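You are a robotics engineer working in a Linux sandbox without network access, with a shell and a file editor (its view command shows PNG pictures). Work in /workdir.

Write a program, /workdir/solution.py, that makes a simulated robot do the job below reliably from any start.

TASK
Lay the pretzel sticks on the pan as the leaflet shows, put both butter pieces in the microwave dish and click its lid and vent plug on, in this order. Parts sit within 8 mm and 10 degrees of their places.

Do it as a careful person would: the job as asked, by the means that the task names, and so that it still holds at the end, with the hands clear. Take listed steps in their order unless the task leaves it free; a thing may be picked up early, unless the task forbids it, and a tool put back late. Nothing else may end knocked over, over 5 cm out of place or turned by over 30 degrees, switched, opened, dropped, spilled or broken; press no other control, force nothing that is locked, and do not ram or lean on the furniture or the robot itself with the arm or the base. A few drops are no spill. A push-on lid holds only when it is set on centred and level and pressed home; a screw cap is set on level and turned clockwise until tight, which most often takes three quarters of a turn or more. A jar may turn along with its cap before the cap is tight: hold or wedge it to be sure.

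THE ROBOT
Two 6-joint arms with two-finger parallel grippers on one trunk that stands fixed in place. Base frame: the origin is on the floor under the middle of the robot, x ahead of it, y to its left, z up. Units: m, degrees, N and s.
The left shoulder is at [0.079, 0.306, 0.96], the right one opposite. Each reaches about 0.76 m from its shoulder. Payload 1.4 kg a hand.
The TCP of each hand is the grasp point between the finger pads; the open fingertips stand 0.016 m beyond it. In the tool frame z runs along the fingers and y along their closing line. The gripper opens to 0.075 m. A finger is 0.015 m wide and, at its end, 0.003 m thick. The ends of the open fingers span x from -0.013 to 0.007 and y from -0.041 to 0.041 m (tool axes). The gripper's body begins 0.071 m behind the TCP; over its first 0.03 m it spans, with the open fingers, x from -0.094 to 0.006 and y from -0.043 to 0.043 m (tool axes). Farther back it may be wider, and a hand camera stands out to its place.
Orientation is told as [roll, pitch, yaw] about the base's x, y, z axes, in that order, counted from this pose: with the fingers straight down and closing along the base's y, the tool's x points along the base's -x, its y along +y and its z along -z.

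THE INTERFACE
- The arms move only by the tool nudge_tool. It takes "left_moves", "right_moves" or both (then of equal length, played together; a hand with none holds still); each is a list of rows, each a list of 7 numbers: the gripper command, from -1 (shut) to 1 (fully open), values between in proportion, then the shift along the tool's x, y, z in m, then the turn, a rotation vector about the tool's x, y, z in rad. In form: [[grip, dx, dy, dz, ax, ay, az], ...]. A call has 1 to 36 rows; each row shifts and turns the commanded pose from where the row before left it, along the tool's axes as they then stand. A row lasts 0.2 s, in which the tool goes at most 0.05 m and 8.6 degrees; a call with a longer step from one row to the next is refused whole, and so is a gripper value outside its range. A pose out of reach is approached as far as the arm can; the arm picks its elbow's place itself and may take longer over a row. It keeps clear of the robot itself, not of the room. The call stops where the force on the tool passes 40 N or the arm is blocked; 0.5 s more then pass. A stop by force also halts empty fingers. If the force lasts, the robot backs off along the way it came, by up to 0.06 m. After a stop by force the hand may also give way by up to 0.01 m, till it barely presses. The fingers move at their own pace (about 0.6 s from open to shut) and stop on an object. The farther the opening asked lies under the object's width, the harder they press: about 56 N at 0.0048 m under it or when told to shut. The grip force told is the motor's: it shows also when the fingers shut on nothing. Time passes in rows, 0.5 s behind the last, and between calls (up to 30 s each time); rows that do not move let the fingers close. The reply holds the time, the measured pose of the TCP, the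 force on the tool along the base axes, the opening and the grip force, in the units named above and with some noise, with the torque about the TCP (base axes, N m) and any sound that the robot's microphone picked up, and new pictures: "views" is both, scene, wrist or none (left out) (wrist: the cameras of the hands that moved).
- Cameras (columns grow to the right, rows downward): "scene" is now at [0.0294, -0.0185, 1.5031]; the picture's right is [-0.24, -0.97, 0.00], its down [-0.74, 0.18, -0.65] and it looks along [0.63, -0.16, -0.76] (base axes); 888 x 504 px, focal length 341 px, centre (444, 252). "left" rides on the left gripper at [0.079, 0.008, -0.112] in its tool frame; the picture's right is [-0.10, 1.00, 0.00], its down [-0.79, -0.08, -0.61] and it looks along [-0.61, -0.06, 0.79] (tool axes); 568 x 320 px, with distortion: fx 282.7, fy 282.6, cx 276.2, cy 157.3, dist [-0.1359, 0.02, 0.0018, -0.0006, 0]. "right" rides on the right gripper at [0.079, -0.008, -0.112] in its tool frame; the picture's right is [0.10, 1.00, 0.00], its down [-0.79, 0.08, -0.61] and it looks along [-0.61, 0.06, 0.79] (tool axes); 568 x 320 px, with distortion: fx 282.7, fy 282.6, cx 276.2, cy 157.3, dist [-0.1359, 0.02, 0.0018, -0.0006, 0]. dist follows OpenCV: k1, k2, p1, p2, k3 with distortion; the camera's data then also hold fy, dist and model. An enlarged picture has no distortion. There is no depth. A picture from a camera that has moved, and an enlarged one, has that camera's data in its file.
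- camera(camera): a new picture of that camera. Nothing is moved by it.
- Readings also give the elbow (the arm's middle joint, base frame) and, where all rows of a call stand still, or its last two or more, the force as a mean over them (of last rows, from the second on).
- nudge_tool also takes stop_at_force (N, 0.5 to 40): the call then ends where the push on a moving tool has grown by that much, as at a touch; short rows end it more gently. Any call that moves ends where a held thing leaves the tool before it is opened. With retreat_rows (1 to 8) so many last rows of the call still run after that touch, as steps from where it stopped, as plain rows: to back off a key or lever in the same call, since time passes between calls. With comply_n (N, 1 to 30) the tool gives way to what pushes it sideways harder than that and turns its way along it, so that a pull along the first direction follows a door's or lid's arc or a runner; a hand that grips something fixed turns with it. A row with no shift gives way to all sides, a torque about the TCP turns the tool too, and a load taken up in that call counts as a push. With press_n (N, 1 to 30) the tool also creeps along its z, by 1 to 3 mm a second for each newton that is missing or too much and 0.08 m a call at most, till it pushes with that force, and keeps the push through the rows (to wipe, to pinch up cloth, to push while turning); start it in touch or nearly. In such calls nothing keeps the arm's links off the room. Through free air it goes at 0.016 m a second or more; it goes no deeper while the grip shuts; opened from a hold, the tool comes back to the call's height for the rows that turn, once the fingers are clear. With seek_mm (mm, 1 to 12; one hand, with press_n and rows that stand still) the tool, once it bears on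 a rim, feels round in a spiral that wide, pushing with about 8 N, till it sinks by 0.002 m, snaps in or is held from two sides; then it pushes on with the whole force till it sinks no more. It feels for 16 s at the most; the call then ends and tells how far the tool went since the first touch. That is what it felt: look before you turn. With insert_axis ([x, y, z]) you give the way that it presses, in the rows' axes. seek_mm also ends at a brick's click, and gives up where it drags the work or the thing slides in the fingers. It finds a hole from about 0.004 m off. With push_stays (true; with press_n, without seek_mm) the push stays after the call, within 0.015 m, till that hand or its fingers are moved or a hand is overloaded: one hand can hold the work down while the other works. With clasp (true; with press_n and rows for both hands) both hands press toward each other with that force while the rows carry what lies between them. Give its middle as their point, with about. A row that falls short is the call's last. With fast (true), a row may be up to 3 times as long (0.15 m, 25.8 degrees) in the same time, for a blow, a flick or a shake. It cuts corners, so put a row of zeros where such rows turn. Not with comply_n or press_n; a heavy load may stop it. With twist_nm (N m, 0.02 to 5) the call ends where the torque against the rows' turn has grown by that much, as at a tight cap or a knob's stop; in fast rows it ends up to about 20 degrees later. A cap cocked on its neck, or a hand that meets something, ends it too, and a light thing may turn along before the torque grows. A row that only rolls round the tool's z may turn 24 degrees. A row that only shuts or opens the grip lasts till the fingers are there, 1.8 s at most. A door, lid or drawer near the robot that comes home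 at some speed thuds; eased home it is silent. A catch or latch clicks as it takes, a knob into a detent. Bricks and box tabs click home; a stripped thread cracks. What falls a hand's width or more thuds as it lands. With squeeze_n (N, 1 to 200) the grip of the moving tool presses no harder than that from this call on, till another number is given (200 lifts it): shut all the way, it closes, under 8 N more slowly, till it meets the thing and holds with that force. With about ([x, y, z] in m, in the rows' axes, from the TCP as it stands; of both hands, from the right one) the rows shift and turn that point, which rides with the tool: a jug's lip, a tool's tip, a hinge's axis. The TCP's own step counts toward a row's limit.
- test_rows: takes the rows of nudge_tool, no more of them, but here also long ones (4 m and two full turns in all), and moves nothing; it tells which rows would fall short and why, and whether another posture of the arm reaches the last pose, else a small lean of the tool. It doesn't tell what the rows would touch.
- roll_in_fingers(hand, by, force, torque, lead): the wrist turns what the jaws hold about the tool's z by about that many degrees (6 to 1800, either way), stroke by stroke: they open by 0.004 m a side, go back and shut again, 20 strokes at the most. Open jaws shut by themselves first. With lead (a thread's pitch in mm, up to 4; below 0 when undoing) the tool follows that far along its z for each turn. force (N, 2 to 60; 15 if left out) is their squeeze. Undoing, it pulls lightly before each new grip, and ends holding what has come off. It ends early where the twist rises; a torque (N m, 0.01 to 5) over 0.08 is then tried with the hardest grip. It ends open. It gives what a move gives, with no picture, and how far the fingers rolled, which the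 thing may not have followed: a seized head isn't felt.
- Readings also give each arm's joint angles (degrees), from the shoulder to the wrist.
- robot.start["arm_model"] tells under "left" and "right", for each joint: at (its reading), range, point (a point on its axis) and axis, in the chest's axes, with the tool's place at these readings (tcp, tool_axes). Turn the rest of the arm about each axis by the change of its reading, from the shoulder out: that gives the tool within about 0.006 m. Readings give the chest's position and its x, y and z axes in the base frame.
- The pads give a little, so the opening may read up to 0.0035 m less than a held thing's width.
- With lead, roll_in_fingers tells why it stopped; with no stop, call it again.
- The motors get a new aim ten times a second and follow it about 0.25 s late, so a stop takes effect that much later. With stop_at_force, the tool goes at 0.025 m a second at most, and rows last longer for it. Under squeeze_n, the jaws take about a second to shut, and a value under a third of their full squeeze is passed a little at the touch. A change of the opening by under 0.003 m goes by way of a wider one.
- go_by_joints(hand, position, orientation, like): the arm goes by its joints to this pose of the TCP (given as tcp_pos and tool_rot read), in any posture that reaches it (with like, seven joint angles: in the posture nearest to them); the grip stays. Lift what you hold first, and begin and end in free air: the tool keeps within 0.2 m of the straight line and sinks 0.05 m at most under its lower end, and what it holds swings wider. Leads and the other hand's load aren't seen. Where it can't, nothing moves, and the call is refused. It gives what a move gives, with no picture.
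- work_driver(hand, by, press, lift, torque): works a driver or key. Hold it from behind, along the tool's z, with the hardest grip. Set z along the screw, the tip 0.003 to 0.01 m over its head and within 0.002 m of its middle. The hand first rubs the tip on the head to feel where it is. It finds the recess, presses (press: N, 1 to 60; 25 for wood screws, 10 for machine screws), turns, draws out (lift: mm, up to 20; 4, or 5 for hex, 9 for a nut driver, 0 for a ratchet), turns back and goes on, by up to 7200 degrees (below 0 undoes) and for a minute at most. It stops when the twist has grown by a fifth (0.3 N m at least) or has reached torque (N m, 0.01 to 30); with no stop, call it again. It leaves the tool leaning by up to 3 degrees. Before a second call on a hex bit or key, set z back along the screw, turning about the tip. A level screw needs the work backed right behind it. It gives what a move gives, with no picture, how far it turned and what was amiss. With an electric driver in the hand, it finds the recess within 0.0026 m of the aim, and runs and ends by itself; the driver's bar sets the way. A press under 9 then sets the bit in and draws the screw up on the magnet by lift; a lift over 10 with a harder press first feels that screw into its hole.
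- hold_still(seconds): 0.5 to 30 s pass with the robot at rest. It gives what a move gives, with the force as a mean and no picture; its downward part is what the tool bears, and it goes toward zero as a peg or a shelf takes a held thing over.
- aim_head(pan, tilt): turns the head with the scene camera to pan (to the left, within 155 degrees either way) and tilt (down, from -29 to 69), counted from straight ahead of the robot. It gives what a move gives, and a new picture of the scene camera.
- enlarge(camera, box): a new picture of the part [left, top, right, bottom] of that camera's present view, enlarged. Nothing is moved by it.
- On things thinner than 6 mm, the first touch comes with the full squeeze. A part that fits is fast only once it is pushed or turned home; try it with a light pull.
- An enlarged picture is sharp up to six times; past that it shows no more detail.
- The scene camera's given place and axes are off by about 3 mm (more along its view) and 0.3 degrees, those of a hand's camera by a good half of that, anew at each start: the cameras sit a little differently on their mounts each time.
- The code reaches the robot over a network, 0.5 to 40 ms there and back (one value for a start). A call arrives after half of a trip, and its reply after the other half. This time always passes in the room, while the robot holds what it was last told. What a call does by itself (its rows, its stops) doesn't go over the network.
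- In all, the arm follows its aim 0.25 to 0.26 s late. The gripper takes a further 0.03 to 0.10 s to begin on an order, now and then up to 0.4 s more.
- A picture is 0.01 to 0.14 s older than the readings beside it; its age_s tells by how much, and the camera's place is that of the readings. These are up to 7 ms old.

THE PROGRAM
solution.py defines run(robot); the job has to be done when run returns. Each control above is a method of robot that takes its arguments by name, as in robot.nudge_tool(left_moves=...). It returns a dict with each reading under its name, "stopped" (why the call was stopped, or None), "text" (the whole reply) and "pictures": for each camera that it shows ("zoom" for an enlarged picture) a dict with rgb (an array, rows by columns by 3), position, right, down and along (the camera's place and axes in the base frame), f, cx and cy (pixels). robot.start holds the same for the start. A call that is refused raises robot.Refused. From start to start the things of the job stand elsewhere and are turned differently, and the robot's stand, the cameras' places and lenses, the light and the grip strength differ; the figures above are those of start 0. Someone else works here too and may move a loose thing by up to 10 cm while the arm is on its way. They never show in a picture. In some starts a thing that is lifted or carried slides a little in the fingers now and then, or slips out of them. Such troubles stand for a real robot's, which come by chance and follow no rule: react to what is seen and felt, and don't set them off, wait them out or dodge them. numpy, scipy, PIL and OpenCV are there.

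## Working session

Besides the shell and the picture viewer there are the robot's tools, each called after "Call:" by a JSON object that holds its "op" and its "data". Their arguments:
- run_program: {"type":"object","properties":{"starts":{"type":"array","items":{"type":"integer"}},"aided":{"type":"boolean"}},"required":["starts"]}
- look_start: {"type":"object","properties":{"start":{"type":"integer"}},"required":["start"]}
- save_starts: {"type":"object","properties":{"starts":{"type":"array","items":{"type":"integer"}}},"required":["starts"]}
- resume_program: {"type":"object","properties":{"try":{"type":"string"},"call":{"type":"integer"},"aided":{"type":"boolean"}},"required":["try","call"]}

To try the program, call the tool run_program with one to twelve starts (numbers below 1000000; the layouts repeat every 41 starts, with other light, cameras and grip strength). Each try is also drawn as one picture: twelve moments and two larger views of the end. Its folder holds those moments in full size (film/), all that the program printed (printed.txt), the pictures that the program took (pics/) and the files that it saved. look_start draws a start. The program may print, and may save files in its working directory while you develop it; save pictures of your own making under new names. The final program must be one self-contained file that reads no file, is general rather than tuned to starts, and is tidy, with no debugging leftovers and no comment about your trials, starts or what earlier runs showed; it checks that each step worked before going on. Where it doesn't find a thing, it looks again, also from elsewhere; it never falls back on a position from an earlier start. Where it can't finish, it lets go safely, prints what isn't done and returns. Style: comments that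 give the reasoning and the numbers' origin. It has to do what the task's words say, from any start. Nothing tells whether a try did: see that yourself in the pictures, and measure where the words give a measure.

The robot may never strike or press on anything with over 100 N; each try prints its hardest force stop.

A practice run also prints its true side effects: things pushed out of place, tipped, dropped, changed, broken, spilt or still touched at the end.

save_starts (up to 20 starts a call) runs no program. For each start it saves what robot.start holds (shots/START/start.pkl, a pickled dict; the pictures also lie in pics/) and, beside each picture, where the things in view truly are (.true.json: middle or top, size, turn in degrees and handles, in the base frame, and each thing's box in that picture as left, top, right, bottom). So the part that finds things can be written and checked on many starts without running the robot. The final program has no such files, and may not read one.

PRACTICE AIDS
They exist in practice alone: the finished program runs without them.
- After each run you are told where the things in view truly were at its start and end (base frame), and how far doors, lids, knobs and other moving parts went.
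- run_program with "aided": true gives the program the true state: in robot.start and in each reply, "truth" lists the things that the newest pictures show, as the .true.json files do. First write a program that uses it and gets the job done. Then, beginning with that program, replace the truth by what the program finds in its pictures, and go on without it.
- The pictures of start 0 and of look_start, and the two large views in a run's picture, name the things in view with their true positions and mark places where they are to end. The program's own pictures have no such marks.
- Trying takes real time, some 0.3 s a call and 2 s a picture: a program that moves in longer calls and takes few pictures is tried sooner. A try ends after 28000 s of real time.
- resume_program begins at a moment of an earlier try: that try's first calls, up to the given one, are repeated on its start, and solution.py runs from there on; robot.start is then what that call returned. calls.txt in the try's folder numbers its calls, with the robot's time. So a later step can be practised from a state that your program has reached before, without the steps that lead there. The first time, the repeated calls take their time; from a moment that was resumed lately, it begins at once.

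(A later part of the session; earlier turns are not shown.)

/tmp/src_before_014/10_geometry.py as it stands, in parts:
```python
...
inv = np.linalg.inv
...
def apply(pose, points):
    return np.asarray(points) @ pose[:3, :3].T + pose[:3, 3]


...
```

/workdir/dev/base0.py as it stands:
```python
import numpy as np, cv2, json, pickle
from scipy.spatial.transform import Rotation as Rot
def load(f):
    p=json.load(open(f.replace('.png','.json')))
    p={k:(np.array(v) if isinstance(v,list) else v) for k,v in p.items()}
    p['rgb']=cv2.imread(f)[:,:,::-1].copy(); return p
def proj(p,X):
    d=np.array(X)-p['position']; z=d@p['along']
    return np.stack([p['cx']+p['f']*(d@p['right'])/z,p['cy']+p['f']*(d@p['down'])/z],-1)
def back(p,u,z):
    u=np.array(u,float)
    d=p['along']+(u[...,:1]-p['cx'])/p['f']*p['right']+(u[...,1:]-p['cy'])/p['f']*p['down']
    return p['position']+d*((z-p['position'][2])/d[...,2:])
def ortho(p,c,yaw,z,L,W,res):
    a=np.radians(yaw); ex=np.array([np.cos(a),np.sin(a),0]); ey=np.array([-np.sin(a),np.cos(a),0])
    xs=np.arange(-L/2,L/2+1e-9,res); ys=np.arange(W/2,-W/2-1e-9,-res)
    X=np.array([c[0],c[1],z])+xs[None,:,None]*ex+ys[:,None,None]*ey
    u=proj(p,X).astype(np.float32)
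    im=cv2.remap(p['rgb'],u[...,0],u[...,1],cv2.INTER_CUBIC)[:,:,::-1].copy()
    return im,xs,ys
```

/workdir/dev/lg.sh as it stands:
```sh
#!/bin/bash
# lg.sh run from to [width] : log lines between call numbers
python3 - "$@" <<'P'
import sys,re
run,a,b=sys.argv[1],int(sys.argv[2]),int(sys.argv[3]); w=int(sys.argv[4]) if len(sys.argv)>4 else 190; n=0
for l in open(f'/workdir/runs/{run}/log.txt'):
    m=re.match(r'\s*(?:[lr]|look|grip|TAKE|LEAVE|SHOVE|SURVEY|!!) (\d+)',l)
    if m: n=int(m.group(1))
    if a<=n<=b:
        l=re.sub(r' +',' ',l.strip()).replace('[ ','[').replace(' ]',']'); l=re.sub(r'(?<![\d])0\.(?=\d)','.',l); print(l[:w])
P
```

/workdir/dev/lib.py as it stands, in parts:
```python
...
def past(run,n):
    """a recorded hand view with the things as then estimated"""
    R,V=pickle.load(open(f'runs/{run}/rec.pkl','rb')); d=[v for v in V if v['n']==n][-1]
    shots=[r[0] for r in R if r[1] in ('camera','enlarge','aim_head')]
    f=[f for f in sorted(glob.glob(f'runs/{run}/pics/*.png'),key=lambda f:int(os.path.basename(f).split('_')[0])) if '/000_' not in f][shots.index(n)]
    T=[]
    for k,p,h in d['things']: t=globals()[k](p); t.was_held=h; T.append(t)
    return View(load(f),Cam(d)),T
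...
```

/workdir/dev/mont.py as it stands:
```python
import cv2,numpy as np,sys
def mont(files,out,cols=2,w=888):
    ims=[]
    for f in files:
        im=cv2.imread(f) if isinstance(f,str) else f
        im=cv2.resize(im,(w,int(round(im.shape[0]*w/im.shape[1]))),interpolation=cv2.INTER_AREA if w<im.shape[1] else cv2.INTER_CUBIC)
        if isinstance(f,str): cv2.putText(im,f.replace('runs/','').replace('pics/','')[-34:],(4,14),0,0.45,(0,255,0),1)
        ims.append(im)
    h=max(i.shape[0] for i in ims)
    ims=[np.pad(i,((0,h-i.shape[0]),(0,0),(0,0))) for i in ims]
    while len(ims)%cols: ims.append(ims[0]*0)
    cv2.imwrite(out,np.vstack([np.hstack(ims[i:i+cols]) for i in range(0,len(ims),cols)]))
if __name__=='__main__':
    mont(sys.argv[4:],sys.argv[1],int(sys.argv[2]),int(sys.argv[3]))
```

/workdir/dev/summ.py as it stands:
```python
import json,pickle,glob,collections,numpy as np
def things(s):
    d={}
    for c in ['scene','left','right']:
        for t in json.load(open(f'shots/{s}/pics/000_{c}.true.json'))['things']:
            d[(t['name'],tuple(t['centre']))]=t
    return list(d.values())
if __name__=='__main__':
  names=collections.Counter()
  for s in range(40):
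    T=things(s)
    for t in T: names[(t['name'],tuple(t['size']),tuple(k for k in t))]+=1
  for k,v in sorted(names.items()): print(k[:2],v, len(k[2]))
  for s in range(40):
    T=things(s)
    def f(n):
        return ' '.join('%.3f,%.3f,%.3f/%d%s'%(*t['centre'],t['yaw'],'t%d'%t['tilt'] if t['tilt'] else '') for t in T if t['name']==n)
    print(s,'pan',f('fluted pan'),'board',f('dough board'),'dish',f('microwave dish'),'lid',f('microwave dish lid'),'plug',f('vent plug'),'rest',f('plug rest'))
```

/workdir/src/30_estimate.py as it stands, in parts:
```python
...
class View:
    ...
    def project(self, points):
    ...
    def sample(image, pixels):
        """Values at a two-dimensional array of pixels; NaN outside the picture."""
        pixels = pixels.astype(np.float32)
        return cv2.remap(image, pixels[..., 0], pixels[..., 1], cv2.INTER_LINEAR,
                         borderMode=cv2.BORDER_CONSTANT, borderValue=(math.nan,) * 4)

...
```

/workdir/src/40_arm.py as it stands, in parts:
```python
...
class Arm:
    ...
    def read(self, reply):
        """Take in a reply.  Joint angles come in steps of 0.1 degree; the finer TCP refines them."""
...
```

```bash
cd /workdir && grep -A40 Traceback runs/015_start45/log.txt | tail -8 | cut -c1-250; sed -n '/^class World/,$p' src/30_estimate.py; grep -n 'lid' runs/015_start45/log.txt | grep -E 'TAKE|LEAVE'; dev/lg.sh 015_start45 308 330 170
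```

```text
    edges = thing.edges(apply(inv(self.pose), view.eye))
  File "solution.py", line 429, in edges
    return np.vstack([box_edges(self.plate, eye, creases=False), circle(0.0055, KNOB_TOP, DARK, 24)])
                                ^^^^^^^^^^
AttributeError: 'ClosedDish' object has no attribute 'plate'. Did you mean: 'place'?

TRUTH sa[-122 1 7 y0 t0] ry[0 0 7 y-0 t0] sa[-40 -1 7 y-1 t0] ry[-81 0 7 y0 t0] sa[43 -3 7 y-1 t0] ry[83 1 7 y-1 t0] sa[125 2 7 y0 t0] wh[-34 0 0 y0 t5] ha[63 -3 -3 y0 t0] mi[0 0 32 y0 t1] ve[-277 -129 -12 y5 t0]
END calls 330 t=1171 cpu 225
class World:
    """The things on the table, and a Kalman filter over their poses and the robot's errors."""

    def __init__(self):
        # What to look for, in this order: each find may rest on those before it.
        self.kinds = [Pan, DoughBoard, Dish, ButterBoard, Lid, WholeButter, HalfButter, SaltedStick, RyeStick, Plug]
        self.things, self.fixed, self.corner = [], [], None
        self.lost = []          # things that turned out not to be where they were thought to be
        self.mishaps = []       # poses of the tool at which a grip or a shove came to nothing
        self.slots, self.covariance = {}, np.zeros((0, 0))

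    def forget(self, owner):
        if owner in self.slots:
            gone = self.slots.pop(owner)
            self.covariance = np.delete(np.delete(self.covariance, gone, 0), gone, 1)
            self.slots = {key: slot - len(gone) * (slot[0] > gone[0]) for key, slot in self.slots.items()}

    def lose(self, thing):
        self.forget(thing)
        self.things.remove(thing)
        self.lost.append(thing)

    def fasten(self, part):
        """The lid or the plug has clicked home, so it is no longer a thing of its own."""
        merged = (Dish, Butter, Lid) if isinstance(part, Lid) else Plug
        self.kinds = [kind for kind in self.kinds if not issubclass(kind, merged)]
        for thing in self.all(merged):
            self.lose(thing)
        if isinstance(part, Lid):
            self.kinds.insert(0, ClosedDish)
            self.things.append(ClosedDish(flat(*part.centre[:2], TABLE + ClosedDish.foot, yaw_of(part.pose))))
            self.enter(self.things[-1], spread((3, 3, 0.3), (0.2, 0.2, 2)))
        else:
            self.one(ClosedDish).solids = ClosedDish.solids + [solid.at(Plug.spots[0]) for solid in Plug.solids]

    def enter(self, owner, deviations):
        """Start estimating the owner's errors afresh."""
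        self.forget(owner)
        slot = self.slots[owner] = len(self.covariance) + np.arange(len(deviations))
        self.covariance = np.pad(self.covariance, (0, len(deviations)))
        self.covariance[slot, slot] = np.square(deviations)

    def loosen(self, thing, deviations):
        """Allow for the thing having shifted by so much."""
        slot = self.slots[thing]
        self.covariance[slot, slot] += np.square(deviations)

    def fade(self, slot, keep, deviations):
        """Let errors that hold only near one posture decay towards their general spread."""
        self.covariance[slot] *= keep
        self.covariance[:, slot] *= keep
        self.covariance[slot, slot] += (1 - keep ** 2) * np.square(deviations)

    def all(self, kind):
        return [thing for thing in self.things if isinstance(thing, kind)]

    def one(self, kind):
        if not self.all(kind):
            raise Setback(f"the {kind.name} is not to be seen")
        return self.all(kind)[0]

    def screens(self, thing):
        """What may hide parts of the thing."""
        return [box for other in self.all(Part) if other is not thing and norm(other.centre - thing.centre) < 0.3
                for box in other.boxes()]

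    def observe(self, view, thing, least_quality=None):
        """Fit the thing in the view and, if it is there, learn from it.  Tells whether it is."""
        view.refresh()
        place = thing.place
        # How each estimated error shifts the thing relative to the camera.
        effect = np.zeros((6, len(self.covariance)))
        effect[:, self.slots[thing]] = np.eye(6) if thing.holder is None else axes_of(thing.holder.pose)
        if thing.holder is not None:
            effect[:, self.slots[thing.holder]] += thing.holder.effect_on_tool(place[:3, 3])
        effect[:, self.slots[view.camera]] -= view.camera.effect_on_view(view, place[:3, 3])
        across, deep, angle = np.hypot(thing.roughness, view.camera.roughness)
        ray = unit(place[:3, 3] - view.eye)
        noise = np.diag(spread(across, (angle, angle, angle / 3)) ** 2)
        noise[:3, :3] += np.outer(ray, ray) * (deep * MM) ** 2
        prior = effect @ self.covariance @ effect.T + noise
        # The thing may have been nudged, or have slid in the fingers; the fit tells whether it has.
        slack = NUDGED if thing.holder is None else SLID * isinstance(thing, Part)
        shift = effect[:, self.slots[thing]] * slack
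        wider = prior + shift @ shift.T
        fit = Fit(view, thing, place, wider, self.screens(thing))
        if fit.seen < 20 or fit.quality < (least_quality or thing.least_quality) or fit.surprise > 5:
            return False
        if fit.evidence(wider) > fit.evidence(prior) + 2:
            self.loosen(thing, slack)
            prior = wider
        shared = self.covariance @ effect.T
        gain = shared @ inv(np.eye(6) + fit.information @ prior)
        self.covariance -= gain @ fit.information @ shared.T
        self.covariance = (self.covariance + self.covariance.T) / 2
        change = gain @ fit.pull
        for owner, slot in self.slots.items():
            if isinstance(owner, Thing):
                owner.pose = twisted(owner.pose, change[slot])
            else:
                owner.correct(change[slot])
        view.refresh()
        return True

    def other_poses(self, part, head):
        """Where else the part may be.

        A held one may have swung.  Of a lying one, the head camera can't tell whether it is up on
        something or on the table behind that, and of the plug hardly which way up it is.
        """
        if part.holder:
            return [part.holder.pose @ part.swung(angle) for angle in part.swings if angle]
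        supports = self.fixed[1:2] + [box for other in self.things if other is not part for box in other.boxes()]
        if isinstance(part, Plug):
            sight = head.wide.slide(part.centre, TABLE + np.arange(0.005, 0.08, 0.005)[:, None])
            return [pose for ground in {TABLE, *ground_under(sight, supports)} for pose in part.stances(head.wide, ground)]
        poses = [flat(*head.wide.slide(part.centre, TABLE + part.foot + height), yaw_of(part.pose))
                 for height in np.arange(0, 0.055, 0.007)]
        return [pose for pose in poses
                if pose[2, 3] - part.foot < ground_under(apply(pose, part.sole), supports).max() + 0.004]

    def reconsider(self, view, part, head):
        """Move the estimate to one of those other poses if it fits the view clearly better."""
        view.refresh()
        rivals = [other for other in self.all(type(part)) if other is not part]
        prior = np.diag(spread((3, 3, 2), (2, 2, 15) if isinstance(part, Plug) else (4, 4, 3)) ** 2)
        if part.holder:
            slack = axes_of(part.holder.pose) * np.hypot(SLID / 2, spread(0.7, 1))
            prior = slack @ slack.T
        fits = [Fit(view, part, start, prior, self.screens(part)) for start in [part.place] + self.other_poses(part, head)]
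        best = max((fit for fit in fits if fit is fits[0] or all(rival.off(fit.pose)[0] > 0.02 for rival in rivals)),
                   key=lambda fit: 1.25 * fit.merit + 4 if fit is fits[0] else fit.merit)
        if best is not fits[0] and best.quality > part.least_quality + 0.08:
            part.pose = inv(part.holder.pose) @ best.pose if part.holder else best.pose
            self.enter(part, np.hypot(SLID / 2, spread(0.7, 1)) if part.holder else spread(3, 3))


class Head:
    """The scene camera.  From 0.9 m away it only guides the hands' cameras, hence its roughness."""
    roughness = (1.2, 12.0, 1.5)

    def __init__(self, robot, world):
        self.robot, self.error, self.cast = robot, np.zeros(6), np.zeros(2)
        world.enter(self, spread((3.5, 3, 5), 0.3))     # the stated error of its mount

    def correct(self, change):
        self.error += change

    def eye(self, given):
        return twisted(given, self.error)

    def effect_on_view(self, view, point):
        return lever(point - view.eye)

    def blinds(self):
        return []

    def aim(self, pan, tilt):
        self.wide = View(self.robot.aim_head(pan=pan, tilt=tilt)["pictures"]["scene"], self)

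    def zoom(self, points):
        """An enlarged view that holds these points."""
        self.wide.refresh()
        pixels = np.clip(self.wide.project(points), 0, np.array(self.wide.rgb.shape[1::-1]) - 1)
        box = [int(value) for value in (*pixels.min(0), *pixels.max(0) + 1)]
        return View(self.robot.enlarge(camera="scene", box=box)["pictures"]["zoom"], self)
341:TAKE 300 lid (0.479 -0.369 0.735 y90 t1) right cost 0.1 grasp (-0.000 -0.005 0.019 p20 y90 r0) to dish (0.000 0.000 0.049 y0 t0) t=1109
351:LEAVE 309 lid dish (0.000 0.000 0.049 y0 t0) pivot 0
r 308 n3 (.474 -.369 .780 p19 y0 r-0) miss [.1 -.2 -1.4 0. .1 0.] F [-2.1 -.3 -1.5] gap 31.0
look 309 d [-.1 -.2 -.2 -0. 0. -.1] | Pan 30/.94/.5, Dish 47/.96/.3, SS 22/.79/1.3, Lid 143/.80/.8 | held [-381.5 314.3 -723.1 176.7 -5.1 -30.]
LEAVE 309 lid dish (.000 .000 .049 y0 t0) pivot 0
r 310 n6 (.373 -.346 .838 p19 y-3 r-1) miss [-.7 .6 -.7 -.1 .3 0.] F [3.3 -1. -.5] gap 31.0
look 311 d [-1. 0. -.7 .1 .2 -.1] | Pan 83/.49/.9, Dish 68/.95/1.0, WB 74/.48/1.2, HB 59/.51/1.5, SS 23/.76/.9, SS 50/.52/3.2, ~RS 46/.36/5.5, Lid 143/.80/.1 | held [-.1 
berth c.1 lean 0 lift .0 swing -0
r 312 n4 (.373 -.346 .809 p19 y-3 r-1) miss [.1 .4 .3 -.1 .3 .2] F [.3 -.6 .5] gap 31.0
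look 313 d [-.4 .2 .1 .2 0. -.1] | ~Pan 67/.62/5.2, Dish 70/.94/1.8, ~WB 33/.50/7.5, HB 35/.31/1.8, SS 76/.40/1.9, RS 31/.65/3.6, Lid 143/.82/.1 | held [-0. 0. 0. 0. -0. 
berth c.1 lean 0 lift .0 swing -0
r 314 n1 (.373 -.346 .806 p19 y-3 r-1) miss [-1.2 -.5 -.9 -.2 .3 -.1] F [.2 -.2 .4] gap 31.0
r 315 n1 (.373 -.346 .806 p19 y-3 r-1) miss [-.6 -.4 -.1 -.1 .1 -.1] F [.6 .2 -2.] gap 31.0
r 316 n4 (.373 -.346 .793 p19 y-3 r-1) miss [.7 -.2 4.8 -.1 -.6 .2] F [.2 .2 4.9] gap 31.0
r 317 n1 (.373 -.346 .793 p19 y-3 r-1) miss [.4 -.2 2.7 -.1 -.2 .2] F [-2.1 -.3 9.5] gap 31.0 {'push': 5}
r 318 n1 (.373 -.346 .793 p19 y-3 r-1) miss [-.8 -.1 .6 -0. .4 .2] F [-3.3 1.7 16.5] gap 31.0 {'push': 12}
r 319 n1 (.373 -.346 .793 p19 y-3 r-1) miss [-1.7 .1 -.5 -0. .3 .1] F [-.2 0. 18.8] gap 31.0 {'push': 20}
r 320 n1 (.373 -.346 .793 p19 y-3 r-1) miss [-4.1 .5 -2.7 .1 .8 0.] F [-.4 -.9 22.7] gap 31.0 {'push': 27}
r 321 n1 (.373 -.346 .793 p19 y-3 r-1) miss [-5.8 1.2 -4.4 .3 1.3 .2] F [.1 .2 24.5] gap 31.0 {'push': 33}
r 322 n1 (.373 -.346 .793 p19 y-3 r-1) miss [-8.4 .5 -8.1 .4 2. 0.] F [-.5 .5 28.7] gap 31.0 {'push': 39}
!! 323 None ['heard: snap']
r 323 n1 (.373 -.346 .793 p19 y-3 r-1) miss [-9.1 .7 -9.8 .5 2. -.1] F [-1.7 -1.1 29.4] gap 31.0 {'push': 45}
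r 324 n1 (.373 -.346 .793 p19 y-3 r-1) miss [0. 0. .3 .1 -.1 .1] F [.5 -1.5 -.5] gap 31.0
!! 325 None ['heard: pop']
grip 325 (.037,) {} gap 37.0 .0
r 326 n5 (.376 -.345 .837 p20 y-3 r-1) miss [1.2 .9 -.1 0. .2 .1] F [-.2 -.5 -2.2] gap 37.0
look 327 d [-.2 .2 -.2 .1 0. -.1] | ~Pan 82/.86/3.8, Lid 153/.91/3.3, SS 23/.72/1.4, SS 76/.43/2.1, RS 40/.67/1.4
left at [.5 1.2 3.1]
r 328 n9 (.200 -.500 .980 p10 y-25 r0) miss [1.4 1.7 -2.8 .4 .2 .8] F [-1.3 1.8 -1.7] gap 37.0
Traceback (most recent call last):
File "solution.py", line 2216, in run
try: Job(robot).do()
~~~~~~~~~~~~~^^
File "solution.py", line 2076, in do
if max(self.rounds.values(), default=0) >= PATIENCE or not self.advance():
~~~~~~~~~~~~^^
File "solution.py", line 2040, in advance
survey(self.world, self.head)
~~~~~~^^^^^^^^^^^^^^^^^^^^^^^
File "solution.py", line 2195, in survey
before = list(world.things); _survey(world, head)
~~~~~~~^^^^^^^^^^^^^
File "solution.py", line 1390, in survey
found += merge(known, chart.find(kind, count, supports_among(found, world), world.lost), head.wide)[:count]
~~~~~~~~~~^^^^^^^^^^^^^^^^^^^^^^^^^^^^^^^^^^^^^^^^^^^^^^^^^^^^^^^
File "solution.py", line 2125, in <lambda>
setattr(cls, name, lambda *a, **k: f(old, *a, **k))
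~^^^^^^^^^^^^^^
File "solution.py", line 2186, in _
r = old(s, *a)
File "solution.py", line 1319, in find
fit = Fit(view, thing, thing.pose, np.diag(spread((3, 3, 0), (0, 0, 3)) ** 2))
File "solution.py", line 2125, in <lambda>
setattr(cls, name, lambda *a, **k: f(old, *a, **k))
~^^^^^^^^^^^^^^
File "solution.py", line 2129, in _
def _(old, s, *a, **k): old(s, *a, **k); LAST['fit'] = s
~~~^^^^^^^^^^^^
File "solution.py", line 651, in __init__
edges = thing.edges(apply(inv(self.pose), view.eye))
File "solution.py", line 429, in edges
return np.vstack([box_edges(self.plate, eye, creases=False), circle(.0055, KNOB_TOP, DARK, 24)])
^^^^^^^^^^
AttributeError: 'ClosedDish' object has no attribute 'plate'. Did you mean: 'place'?

TRUTH sa[-122 1 7 y0 t0] ry[0 0 7 y-0 t0] sa[-40 -1 7 y-1 t0] ry[-81 0 7 y0 t0] sa[43 -3 7 y-1 t0] ry[83 1 7 y-1 t0] sa[125 2 7 y0 t0] wh[-34 0 0 y0 t5] ha[63 -3 -3 y0 t0
END calls 330 t=1171 cpu 225
```

```bash
cd /workdir && dev/lg.sh 015_start45 252 270 230; ls runs/015_start45/v2[5-9]*; sed -n 1,40p src/20_shapes.py
```

```text
grip 252 (.0275,) {'squeeze_n': 13} gap 29.8 10.5
r 253 n3 (.267 -.398 .788 p15 y-94 r0) miss [.8 -.3 2.1 -.2 -.5 .1] F [1. -.2 -3.2] gap 29.8
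look 254 d [-.4 -.3 -.1 -.1 .1 -.2] | Lid 53/.46/2.4, Dish 89/.85/1.1, BB 21/.93/.5, WB 50/.73/1.5 | held [1.7 .2 6.7 -.2 4.8 -.1]
LEAVE 254 whole butter stick dish (-.035 .000 .018 y0 t0) pivot 1
r 256 n49 (.379 -.330 .802 p15 y87 r-0) miss [1.6 .4 1.8 -.1 -.3 .1] F [.9 -.2 .6] gap 29.8
look 257 d [.3 -1.5 .2 -.1 .1 -.3] | Lid 94/.87/2.8, Dish 46/.97/.1, ~BB 54/.50/2.5, HB 67/.78/2.9, SS 22/.52/4.7, WB 50/.53/1.4 | held [.2 -0. -.2 -0. 0. 0.]
berth c.3 lean 0 lift .0 swing -0
r 258 n4 (.380 -.315 .804 p15 y87 r-0) miss [-.4 -.1 -1.4 -0. -0. -0.] F [.6 -.8 -1.2] gap 29.8
r 259 n4 (.380 -.315 .773 p15 y87 r-0) miss [1.2 0. .6 -0. -.3 .1] F [.4 0. -.8] gap 29.8
look 260 d [.3 -.4 .1 -0. 0. -.2] | Lid 92/.86/.8, Dish 42/.95/1.6, BB 52/.46/2.3, HB 67/.77/1.4, WB 50/.54/1.1 | held [.3 -0. -.3 0. 0. 0.]
berth c.3 lean 0 lift .0 swing -0
r 261 n1 (.380 -.315 .770 p15 y87 r-0) miss [.2 -.4 .5 -.1 0. -0.] F [.7 .6 .7] gap 29.8
r 262 n4 (.380 -.315 .757 p15 y87 r-0) miss [1. -.4 6.3 -.1 -.2 -0.] F [.5 -.7 6.6] gap 29.8
r 263 n2 (.380 -.315 .757 p15 y87 r-0) miss [1.1 -.4 6. -.1 -.3 -0.] F [-.5 .1 9.7] gap 29.8
r 264 n2 (.380 -.315 .757 p15 y87 r-0) miss [1. -.4 5.7 -.1 -.2 -0.] F [-1.7 .1 8.8] gap 29.8
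grip 265 (.037,) {} gap 36.7 .0
r 266 n5 (.381 -.315 .797 p15 y87 r-0) miss [.1 .3 -2.2 0. -0. .1] F [-.4 -.7 -1.1] gap 36.7
look 267 d [.2 -.3 .3 -0. -0. -0.] | Pan 28/.79/1.1, Lid 72/.86/.7, Dish 61/.86/.5, BB 49/.53/1.8, WB 74/.48/4.7, HB 67/.79/.7, SS 39/.63/2.4
left at [1.1 1.7 4.]
r 268 n19 (.200 -.500 .980 p10 y-25 r0) miss [2.6 1.1 -3.2 .6 .2 .6] F [.4 2. -1.] gap 36.7
SURVEY 270 15 whole butter stick (.384 -.315 .743 y88 t0) s.38
TAKE 270 half butter stick (.242 -.283 .747 y43 t11) right cost 3.0 grasp (-.004 .000 .015 p-15 y0 r0) to dish (.066 .000 .018 y0 t0) t=1010
runs/015_start45/v254.jpg
runs/015_start45/v257.jpg
runs/015_start45/v260.jpg
runs/015_start45/v267.jpg
runs/015_start45/v272.jpg
runs/015_start45/v274.jpg
runs/015_start45/v280.jpg
runs/015_start45/v282.jpg
runs/015_start45/v284.jpg
runs/015_start45/v292.jpg
runs/015_start45/v297.jpg
# ---------------------------------------------------------------------------------------------
# The things.  Their sizes are measured on the parts, in enlarged pictures.
# ---------------------------------------------------------------------------------------------

TABLE = 0.725                       # height of the table top
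STICK_RADIUS = 0.0115               # a stick's axis lies this far above what it rests on
FLUTE_PITCH = 0.041
PAN_FLOOR = 0.004
BUTTER_HALF = 0.016                 # half the side of the square cross-section
DISH_FLOOR, DISH_RIM = 0.002, 0.046
DIVIDER = 0.030                     # from the dish's middle, along its x axis
LID_TOP, LID_PLATE = 0.010, 0.003   # the plate's top face over the lid's foot; its thickness
KNOB_RADIUS, KNOB_TOP = 0.016, 0.015
HEAD_RADIUS, HEAD_HALF = 0.011, 0.0065
STEM_RADIUS, STEM_LENGTH = 0.005, 0.010

# How an edge shows: where the thing's own colour ends, as any step, as a step down or up in
# brightness going outward, or as a thin bright line.
OUTLINE, CREASE, BRIGHT, DARK, LINE = range(5)


def edge_rows(points, along, outward, look):
    """Edge points as rows: place (3), direction (3), outward direction (3), look."""
    columns = [np.broadcast_to(part, np.shape(points)) for part in (points, along, outward)]
    return np.hstack(columns + [np.full((len(points), 1), look)])


def straight(a, b, outward, look, step=0.004):
    a, b = np.array(a, float), np.array(b, float)
    count = max(2, int(norm(b - a) / step))
    return edge_rows(a + np.outer((np.arange(count) + 0.5) / count, b - a), unit(b - a), outward, look)


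def rectangle(half_x, half_y, z, corner, look, step=0.005):
    """A level rectangle without its corners, which are rounded."""
    x, y = half_x - corner, half_y - corner
    return np.vstack([side for s in (-1, 1) for side in (
        straight((-x, s * half_y, z), (x, s * half_y, z), (0, s, 0), look, step),
        straight((s * half_x, -y, z), (s * half_x, y, z), (s, 0, 0), look, step * 0.6))])
```

```bash
cd /workdir && cd runs/015_start45 && python3 ../../dev/mont.py /tmp/m.jpg 2 800 v260.jpg v267.jpg v292.jpg v297.jpg; cd ../..; python3 - <<'P'
import pickle,numpy as np
R,V=pickle.load(open('runs/015_start45/rec.pkl','rb'))
for n,name,k,rep in R:
    if n in (254,257,260,267,269,270,292,297) and 'truth' in rep:
        print(n,[(t['name'][:10],t['centre'],t['yaw'],t['tilt'],t.get('size')) for t in rep['truth'] if 'whole' in t['name'] or t['name']=='microwave dish'])
P
```

```text
254 [('microwave ', [0.38, -0.347, 0.748], -93.0, 0, [0.206, 0.072, 0.046]), ('whole butt', [0.271, -0.403, 0.775], -93.0, 1, [0.12, 0.032, 0.032])]
257 [('microwave ', [0.38, -0.347, 0.748], -93.0, 0, [0.206, 0.072, 0.046]), ('whole butt', [0.384, -0.329, 0.79], 87.0, 0, [0.12, 0.032, 0.032])]
260 [('microwave ', [0.38, -0.347, 0.748], -93.0, 0, [0.206, 0.072, 0.046]), ('whole butt', [0.384, -0.313, 0.759], 87.0, 0, [0.12, 0.032, 0.032])]
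267 [('microwave ', [0.38, -0.347, 0.748], -93.0, 0, [0.206, 0.072, 0.046]), ('whole butt', [0.383, -0.313, 0.75], 87.0, 5, [0.12, 0.032, 0.032])]
269 [('microwave ', [0.38, -0.347, 0.748], -93.0, 0, [0.206, 0.072, 0.046]), ('whole butt', [0.383, -0.313, 0.75], 87.0, 5, [0.12, 0.032, 0.032])]
270 [('microwave ', [0.38, -0.347, 0.748], -93.0, 0, [0.206, 0.072, 0.046]), ('whole butt', [0.383, -0.313, 0.75], 87.0, 5, [0.12, 0.032, 0.032])]
292 [('microwave ', [0.38, -0.347, 0.748], -93.0, 0, [0.206, 0.072, 0.046]), ('whole butt', [0.383, -0.313, 0.75], 87.0, 5, [0.12, 0.032, 0.032])]
297 [('microwave ', [0.38, -0.347, 0.748], -93.0, 0, [0.206, 0.072, 0.046]), ('whole butt', [0.383, -0.313, 0.75], 87.0, 5, [0.12, 0.032, 0.032])]
```

View /tmp/m.jpg

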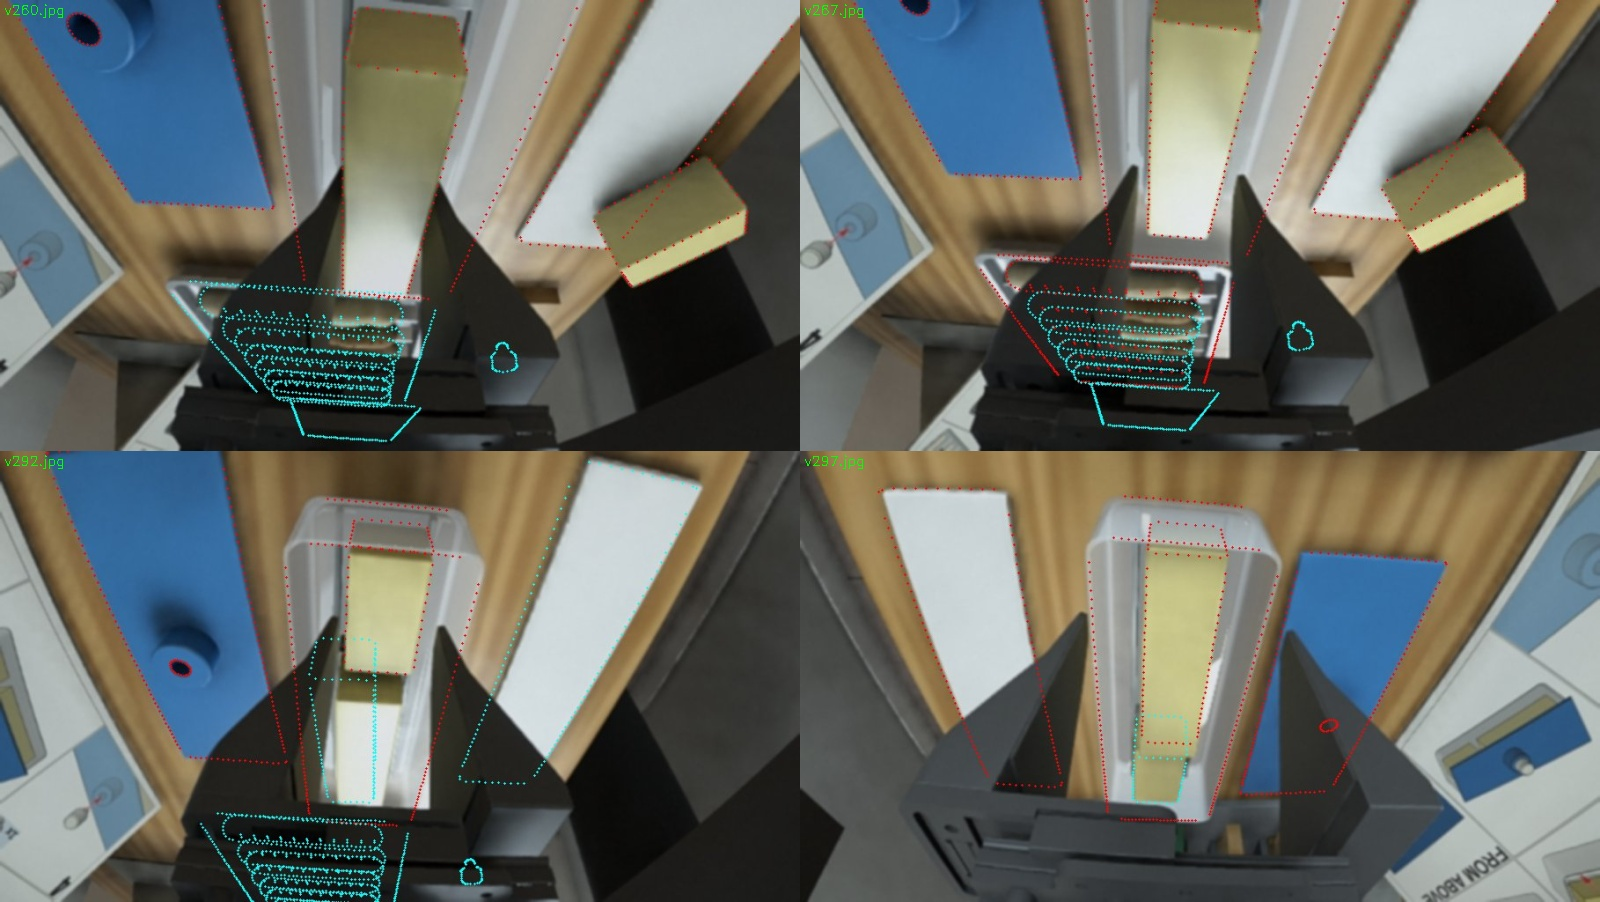

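```bash
cd /workdir && grep -h TRUTH runs/*/log.txt | grep -oE '(wh|ha)\[-?[0-9]{1,2} -?[0-9] [^]]*\]' | sort | tr '\n' ' '; cat dev/lib.py; ls runs/015_start45/pics | head -5; grep -n 'butter' runs/015_start71/log.txt | grep -E 'TAKE|LEAVE|SETB' | cut -c1-170
```

```text
ha[62 2 -3 y1 t0] ha[63 -3 -3 y0 t0] ha[65 -1 -3 y1 t0] ha[65 1 -3 y1 t0] ha[66 -2 -3 y0 t0] wh[-22 -3 6 y-13 t9] wh[-34 -3 -3 y0 t0] wh[-34 0 0 y0 t5] wh[-34 1 -3 y0 t0] wh[-35 1 -3 y0 t0] wh[-36 0 -3 y0 t0] wh[-36 0 -3 y1 t0] wh[-36 1 -3 y0 t0] wh[-38 -3 -4 y0 t90] wh[34 -1 7 y0 t9] """offline helpers: exec the sources, fake robot"""
import sys,glob,pickle,json,time,os
sys.path.insert(0,'/workdir/dev')
for f in sorted(glob.glob('/workdir/src/*.py')): exec(compile(open(f).read(),f,'exec'),globals())
from mont import mont
from summ import things as true_things
np.set_printoptions(precision=3,suppress=True,linewidth=200)
class FakeRobot:
    class Refused(Exception): pass
    def __init__(s,log): s.start=log[0]; s.log=log; s.k=0
    def aim_head(s,**k): return s.log[1]
    def enlarge(s,**k): s.k+=1; return s.log[2+(s.k-1)%2]
KINDS={'fluted pan':Pan,'salted pretzel stick':SaltedStick,'rye pretzel stick':RyeStick,'microwave dish':Dish,'whole butter stick':WholeButter,'half butter stick':HalfButter,'microwave dish lid':Lid,'vent plug':Plug,'butter board':ButterBoard,'dough board':DoughBoard}
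def draw(view,things,scale=1):
    im=np.clip(view.rgb,0,255).astype(np.uint8)[:,:,::-1].copy()
    im=cv2.resize(im,None,fx=scale,fy=scale,interpolation=cv2.INTER_CUBIC)
    for t in things:
        e=t.edges(apply(inv(t.place),view.eye))
        for u,v in (view.project(apply(t.place,e[:,:3]))+.5)*scale-.5:
            if abs(u)<5000 and abs(v)<5000: cv2.circle(im,(int(round(u)),int(round(v))),1 if scale>1 else 0,(0,0,255),-1)
    return im
from base0 import load
class Cam:
    def __init__(s,d): s.d=d; s.cast=d['cast']; s.gap=d['gap']; s.pose=d['tool']
    def eye(s,g): return s.d['eye']
    blinds=Arm.blinds
def past(run,n):
    """a recorded hand view with the things as then estimated"""
    R,V=pickle.load(open(f'runs/{run}/rec.pkl','rb')); d=[v for v in V if v['n']==n][-1]
    shots=[r[0] for r in R if r[1] in ('camera','enlarge','aim_head')]
    f=[f for f in sorted(glob.glob(f'runs/{run}/pics/*.png'),key=lambda f:int(os.path.basename(f).split('_')[0])) if '/000_' not in f][shots.index(n)]
    T=[]
    for k,p,h in d['things']: t=globals()[k](p); t.was_held=h; T.append(t)
    return View(load(f),Cam(d)),T
def mmdeg(t): return np.round(t/spread(1,1),1)
000_left.json
000_left.png
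000_right.json
000_right.png
000_scene.json
329:TAKE 290 whole butter stick (0.437 -0.361 0.741 y85 t0) right cost 5.0 grasp (-0.005 0.000 0.015 p15 y0 r0) to dish (-0.035 0.000 0.018 y0 t0) t=972
341:LEAVE 301 whole butter stick dish (-0.035 0.000 0.018 y0 t0) pivot 1
362:TAKE 320 half butter stick (0.514 -0.286 0.747 y69 t1) right cost 5.2 grasp (-0.005 0.000 0.015 p25 y0 r0) to dish (0.066 0.000 0.018 y0 t0) t=1067
374:LEAVE 331 half butter stick dish (0.066 0.000 0.018 y0 t0) pivot 1
389:SETBACK something is in the way of the half butter stick
392:LEAVE 347 half butter stick None (0.464 -0.053 0.741 y0 t0) pivot 1
412:TAKE 364 half butter stick (0.460 -0.053 0.739 y0 t1) right cost 5.5 grasp (-0.004 0.000 0.014 p5 y0 r0) to dish (0.066 0.000 0.018 y0 t0) t=1217
424:LEAVE 375 half butter stick dish (0.066 0.000 0.018 y0 t0) pivot -1
```

```bash
cd /workdir && for s in 45 66 71; do grep -E 'look [0-9]+ .*Dish (1[0-9][0-9]|[89][0-9])' runs/015_start$s/log.txt | sed -E "s/.*look ([0-9]+) .*(Dish [^,]*).*/$s:\1 \2/" | tr '\n' ';'; echo; done; dev/lg.sh 015_start71 331 347 200
```

```text
45:8 Dish 116/0.85/7.8;45:12 Dish 186/0.74/3.1;45:26 Dish 174/0.86/4.0;45:245 Dish 87/0.89/1.5;45:247 Dish 89/0.84/1.6;45:254 Dish 89/0.85/1.1;45:272 Dish 81/0.90/0.5;45:297 Dish 92/0.94/0.5;
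66:8 Dish 193/0.83/3.0;66:12 Dish 193/0.76/2.3;66:26 Dish 192/0.78/1.4;66:221 Dish 129/0.87/3.0;66:223 Dish 92/0.93/1.9;66:228 Dish 99/0.92/1.6;
71:8 Dish 158/0.81/3.4;71:12 Dish 152/0.73/2.8;71:20 Dish 94/0.91/0.4;71:292 Dish 103/0.88/2.7;71:322 Dish 137/0.93/3.1;71:324 Dish 93/0.93/0.9;71:331 Dish 81/0.94/0.2;71:349 Dish 113/0.83/7.2;71:352 Dish 104/0.79/0.5;71:361 Dish 116/0.76/0.8;
look 331 d [0. 0. .1 -0. 0. 0.] | Pan 32/.72/.5, Lid 104/.51/1.4, Dish 81/.94/.2, BB 37/.73/1.4, WB 102/.56/.3, xPlug 80/.26/.9, SS 30/.54/1.7, HB 31/.65/1.8 | held [1.9 0. 1.2 -.3 9.3 -.1]
LEAVE 331 half butter stick dish (.066 .000 .018 y0 t0) pivot 1
r 333 n41 (.590 -.373 .819 p25 y-92 r6) miss [4.6 1. 4.1 .4 -.7 .2] F [3.8 0. -.2] gap 29.5
look 334 d [1.1 -1. 2.1 -.2 -.3 -.1] | xLid 46/.29/11.6, ~Dish 37/.49/7.2, ~BB 37/.59/7.9, HB 31/.88/.7 | held [-.1 0. .1 -0. .2 .1]
berth c5.6 lean 6 lift .0 swing 0
r 335 n3 (.591 -.367 .819 p25 y-93 r6) miss [-4.2 -1.2 -3.5 .2 .6 0.] F [-3.9 .7 -.6] gap 29.5
r 336 n2 (.591 -.367 .819 p25 y-93 r6) miss [-4.9 1.2 -4. .3 1.3 .1] F [-6.5 -.2 -.5] gap 29.5
r 337 n5 (.591 -.367 .775 p25 y-93 r6) miss [4.7 -.1 3.2 -0. -.9 .1] F [-1.6 -.8 .9] gap 29.5
look 338 d [-.7 2.2 -.8 0. .3 .3] | Lid 95/.88/3.9, Dish 46/.93/1.3, ~BB 51/.66/8.8, WB 24/.76/.5, HB 23/.85/.1 | held [-.1 0. .1 -.1 .2 .1]
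berth c5.2 lean 6 lift .0 swing -0
r 339 n2 (.590 -.366 .772 p25 y-93 r6) miss [4. .5 2.5 0. -.6 0.] F [1.6 .7 -.6] gap 29.5
r 340 n2 (.590 -.366 .772 p25 y-93 r6) miss [3.6 .4 .7 0. -.7 .1] F [.2 .4 -.4] gap 29.5
r 341 n1 (.590 -.366 .772 p25 y-93 r6) miss [.6 .5 .4 -0. -.2 -0.] F [.9 .1 -.2] gap 29.5
r 342 n4 (.590 -.366 .759 p25 y-93 r6) miss [1. -.1 12.2 -.2 -.4 .6] F [1.5 .2 5.] gap 29.5
r 343 n3 (.590 -.366 .759 p25 y-93 r6) miss [1.8 -.1 12.1 -.2 -.4 .3] F [-6.3 .1 6.] gap 29.5
r 344 n3 (.590 -.366 .759 p25 y-93 r6) miss [2. -1. 9.6 -.4 -.7 .2] F [2.7 .4 7.8] gap 29.5
SETBACK something is in the way of the half butter stick
r 345 n27 (.474 -.053 .802 p25 y0 r-0) miss [-.1 -3.7 -9.3 -.2 .5 -.7] F [0. -.3 1.2] gap 29.5
SURVEY 347 15
LEAVE 347 half butter stick None (.464 -.053 .741 y0 t0) pivot 1
```

```bash
cd /workdir && cat > /tmp/q.py <<'P'
exec(open('/workdir/dev/lib.py').read())
ims=[]
for run,n in (('015_start66',221),('015_start66',228),('015_start71',292),('015_start45',245)):
    v,T=past(run,n); d=[t for t in T if isinstance(t,Dish)][0]
    print(run,n,apply(inv(d.pose),v.eye)*1e3)
    xs,ys=np.arange(-.12,.12,.0002),np.arange(-.03,.03,.0002)
    P=np.stack(np.meshgrid(xs,ys,[0.012],indexing='xy'),-1)[:,:,0]
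    im=np.nan_to_num(v.sample(v.rgb,v.project(apply(d.pose,P)))).astype(np.uint8)[:,:,::-1].copy()
    im=cv2.normalize(im,None,-150,330,cv2.NORM_MINMAX)
    for x in range(-110,111,10):
        c=int((x/1e3+.12)/.0002); cv2.line(im,(c,0),(c,14 if x%50 else 30),(0,0,255),1)
    for y in range(-20,21,10):
        c=int((y/1e3+.03)/.0002); cv2.line(im,(0,c),(14,c),(0,0,255),1)
    ims.append(im)
cv2.imwrite('/tmp/m.jpg',np.vstack(ims))
P
python3 /tmp/q.py
```

```text
015_start66 221 [-125.496 -172.107  169.819]
015_start66 228 [ -86.782 -159.945  147.963]
015_start71 292 [ -98.269 -146.32   164.805]
015_start45 245 [ -87.672 -116.359  166.41 ]
```

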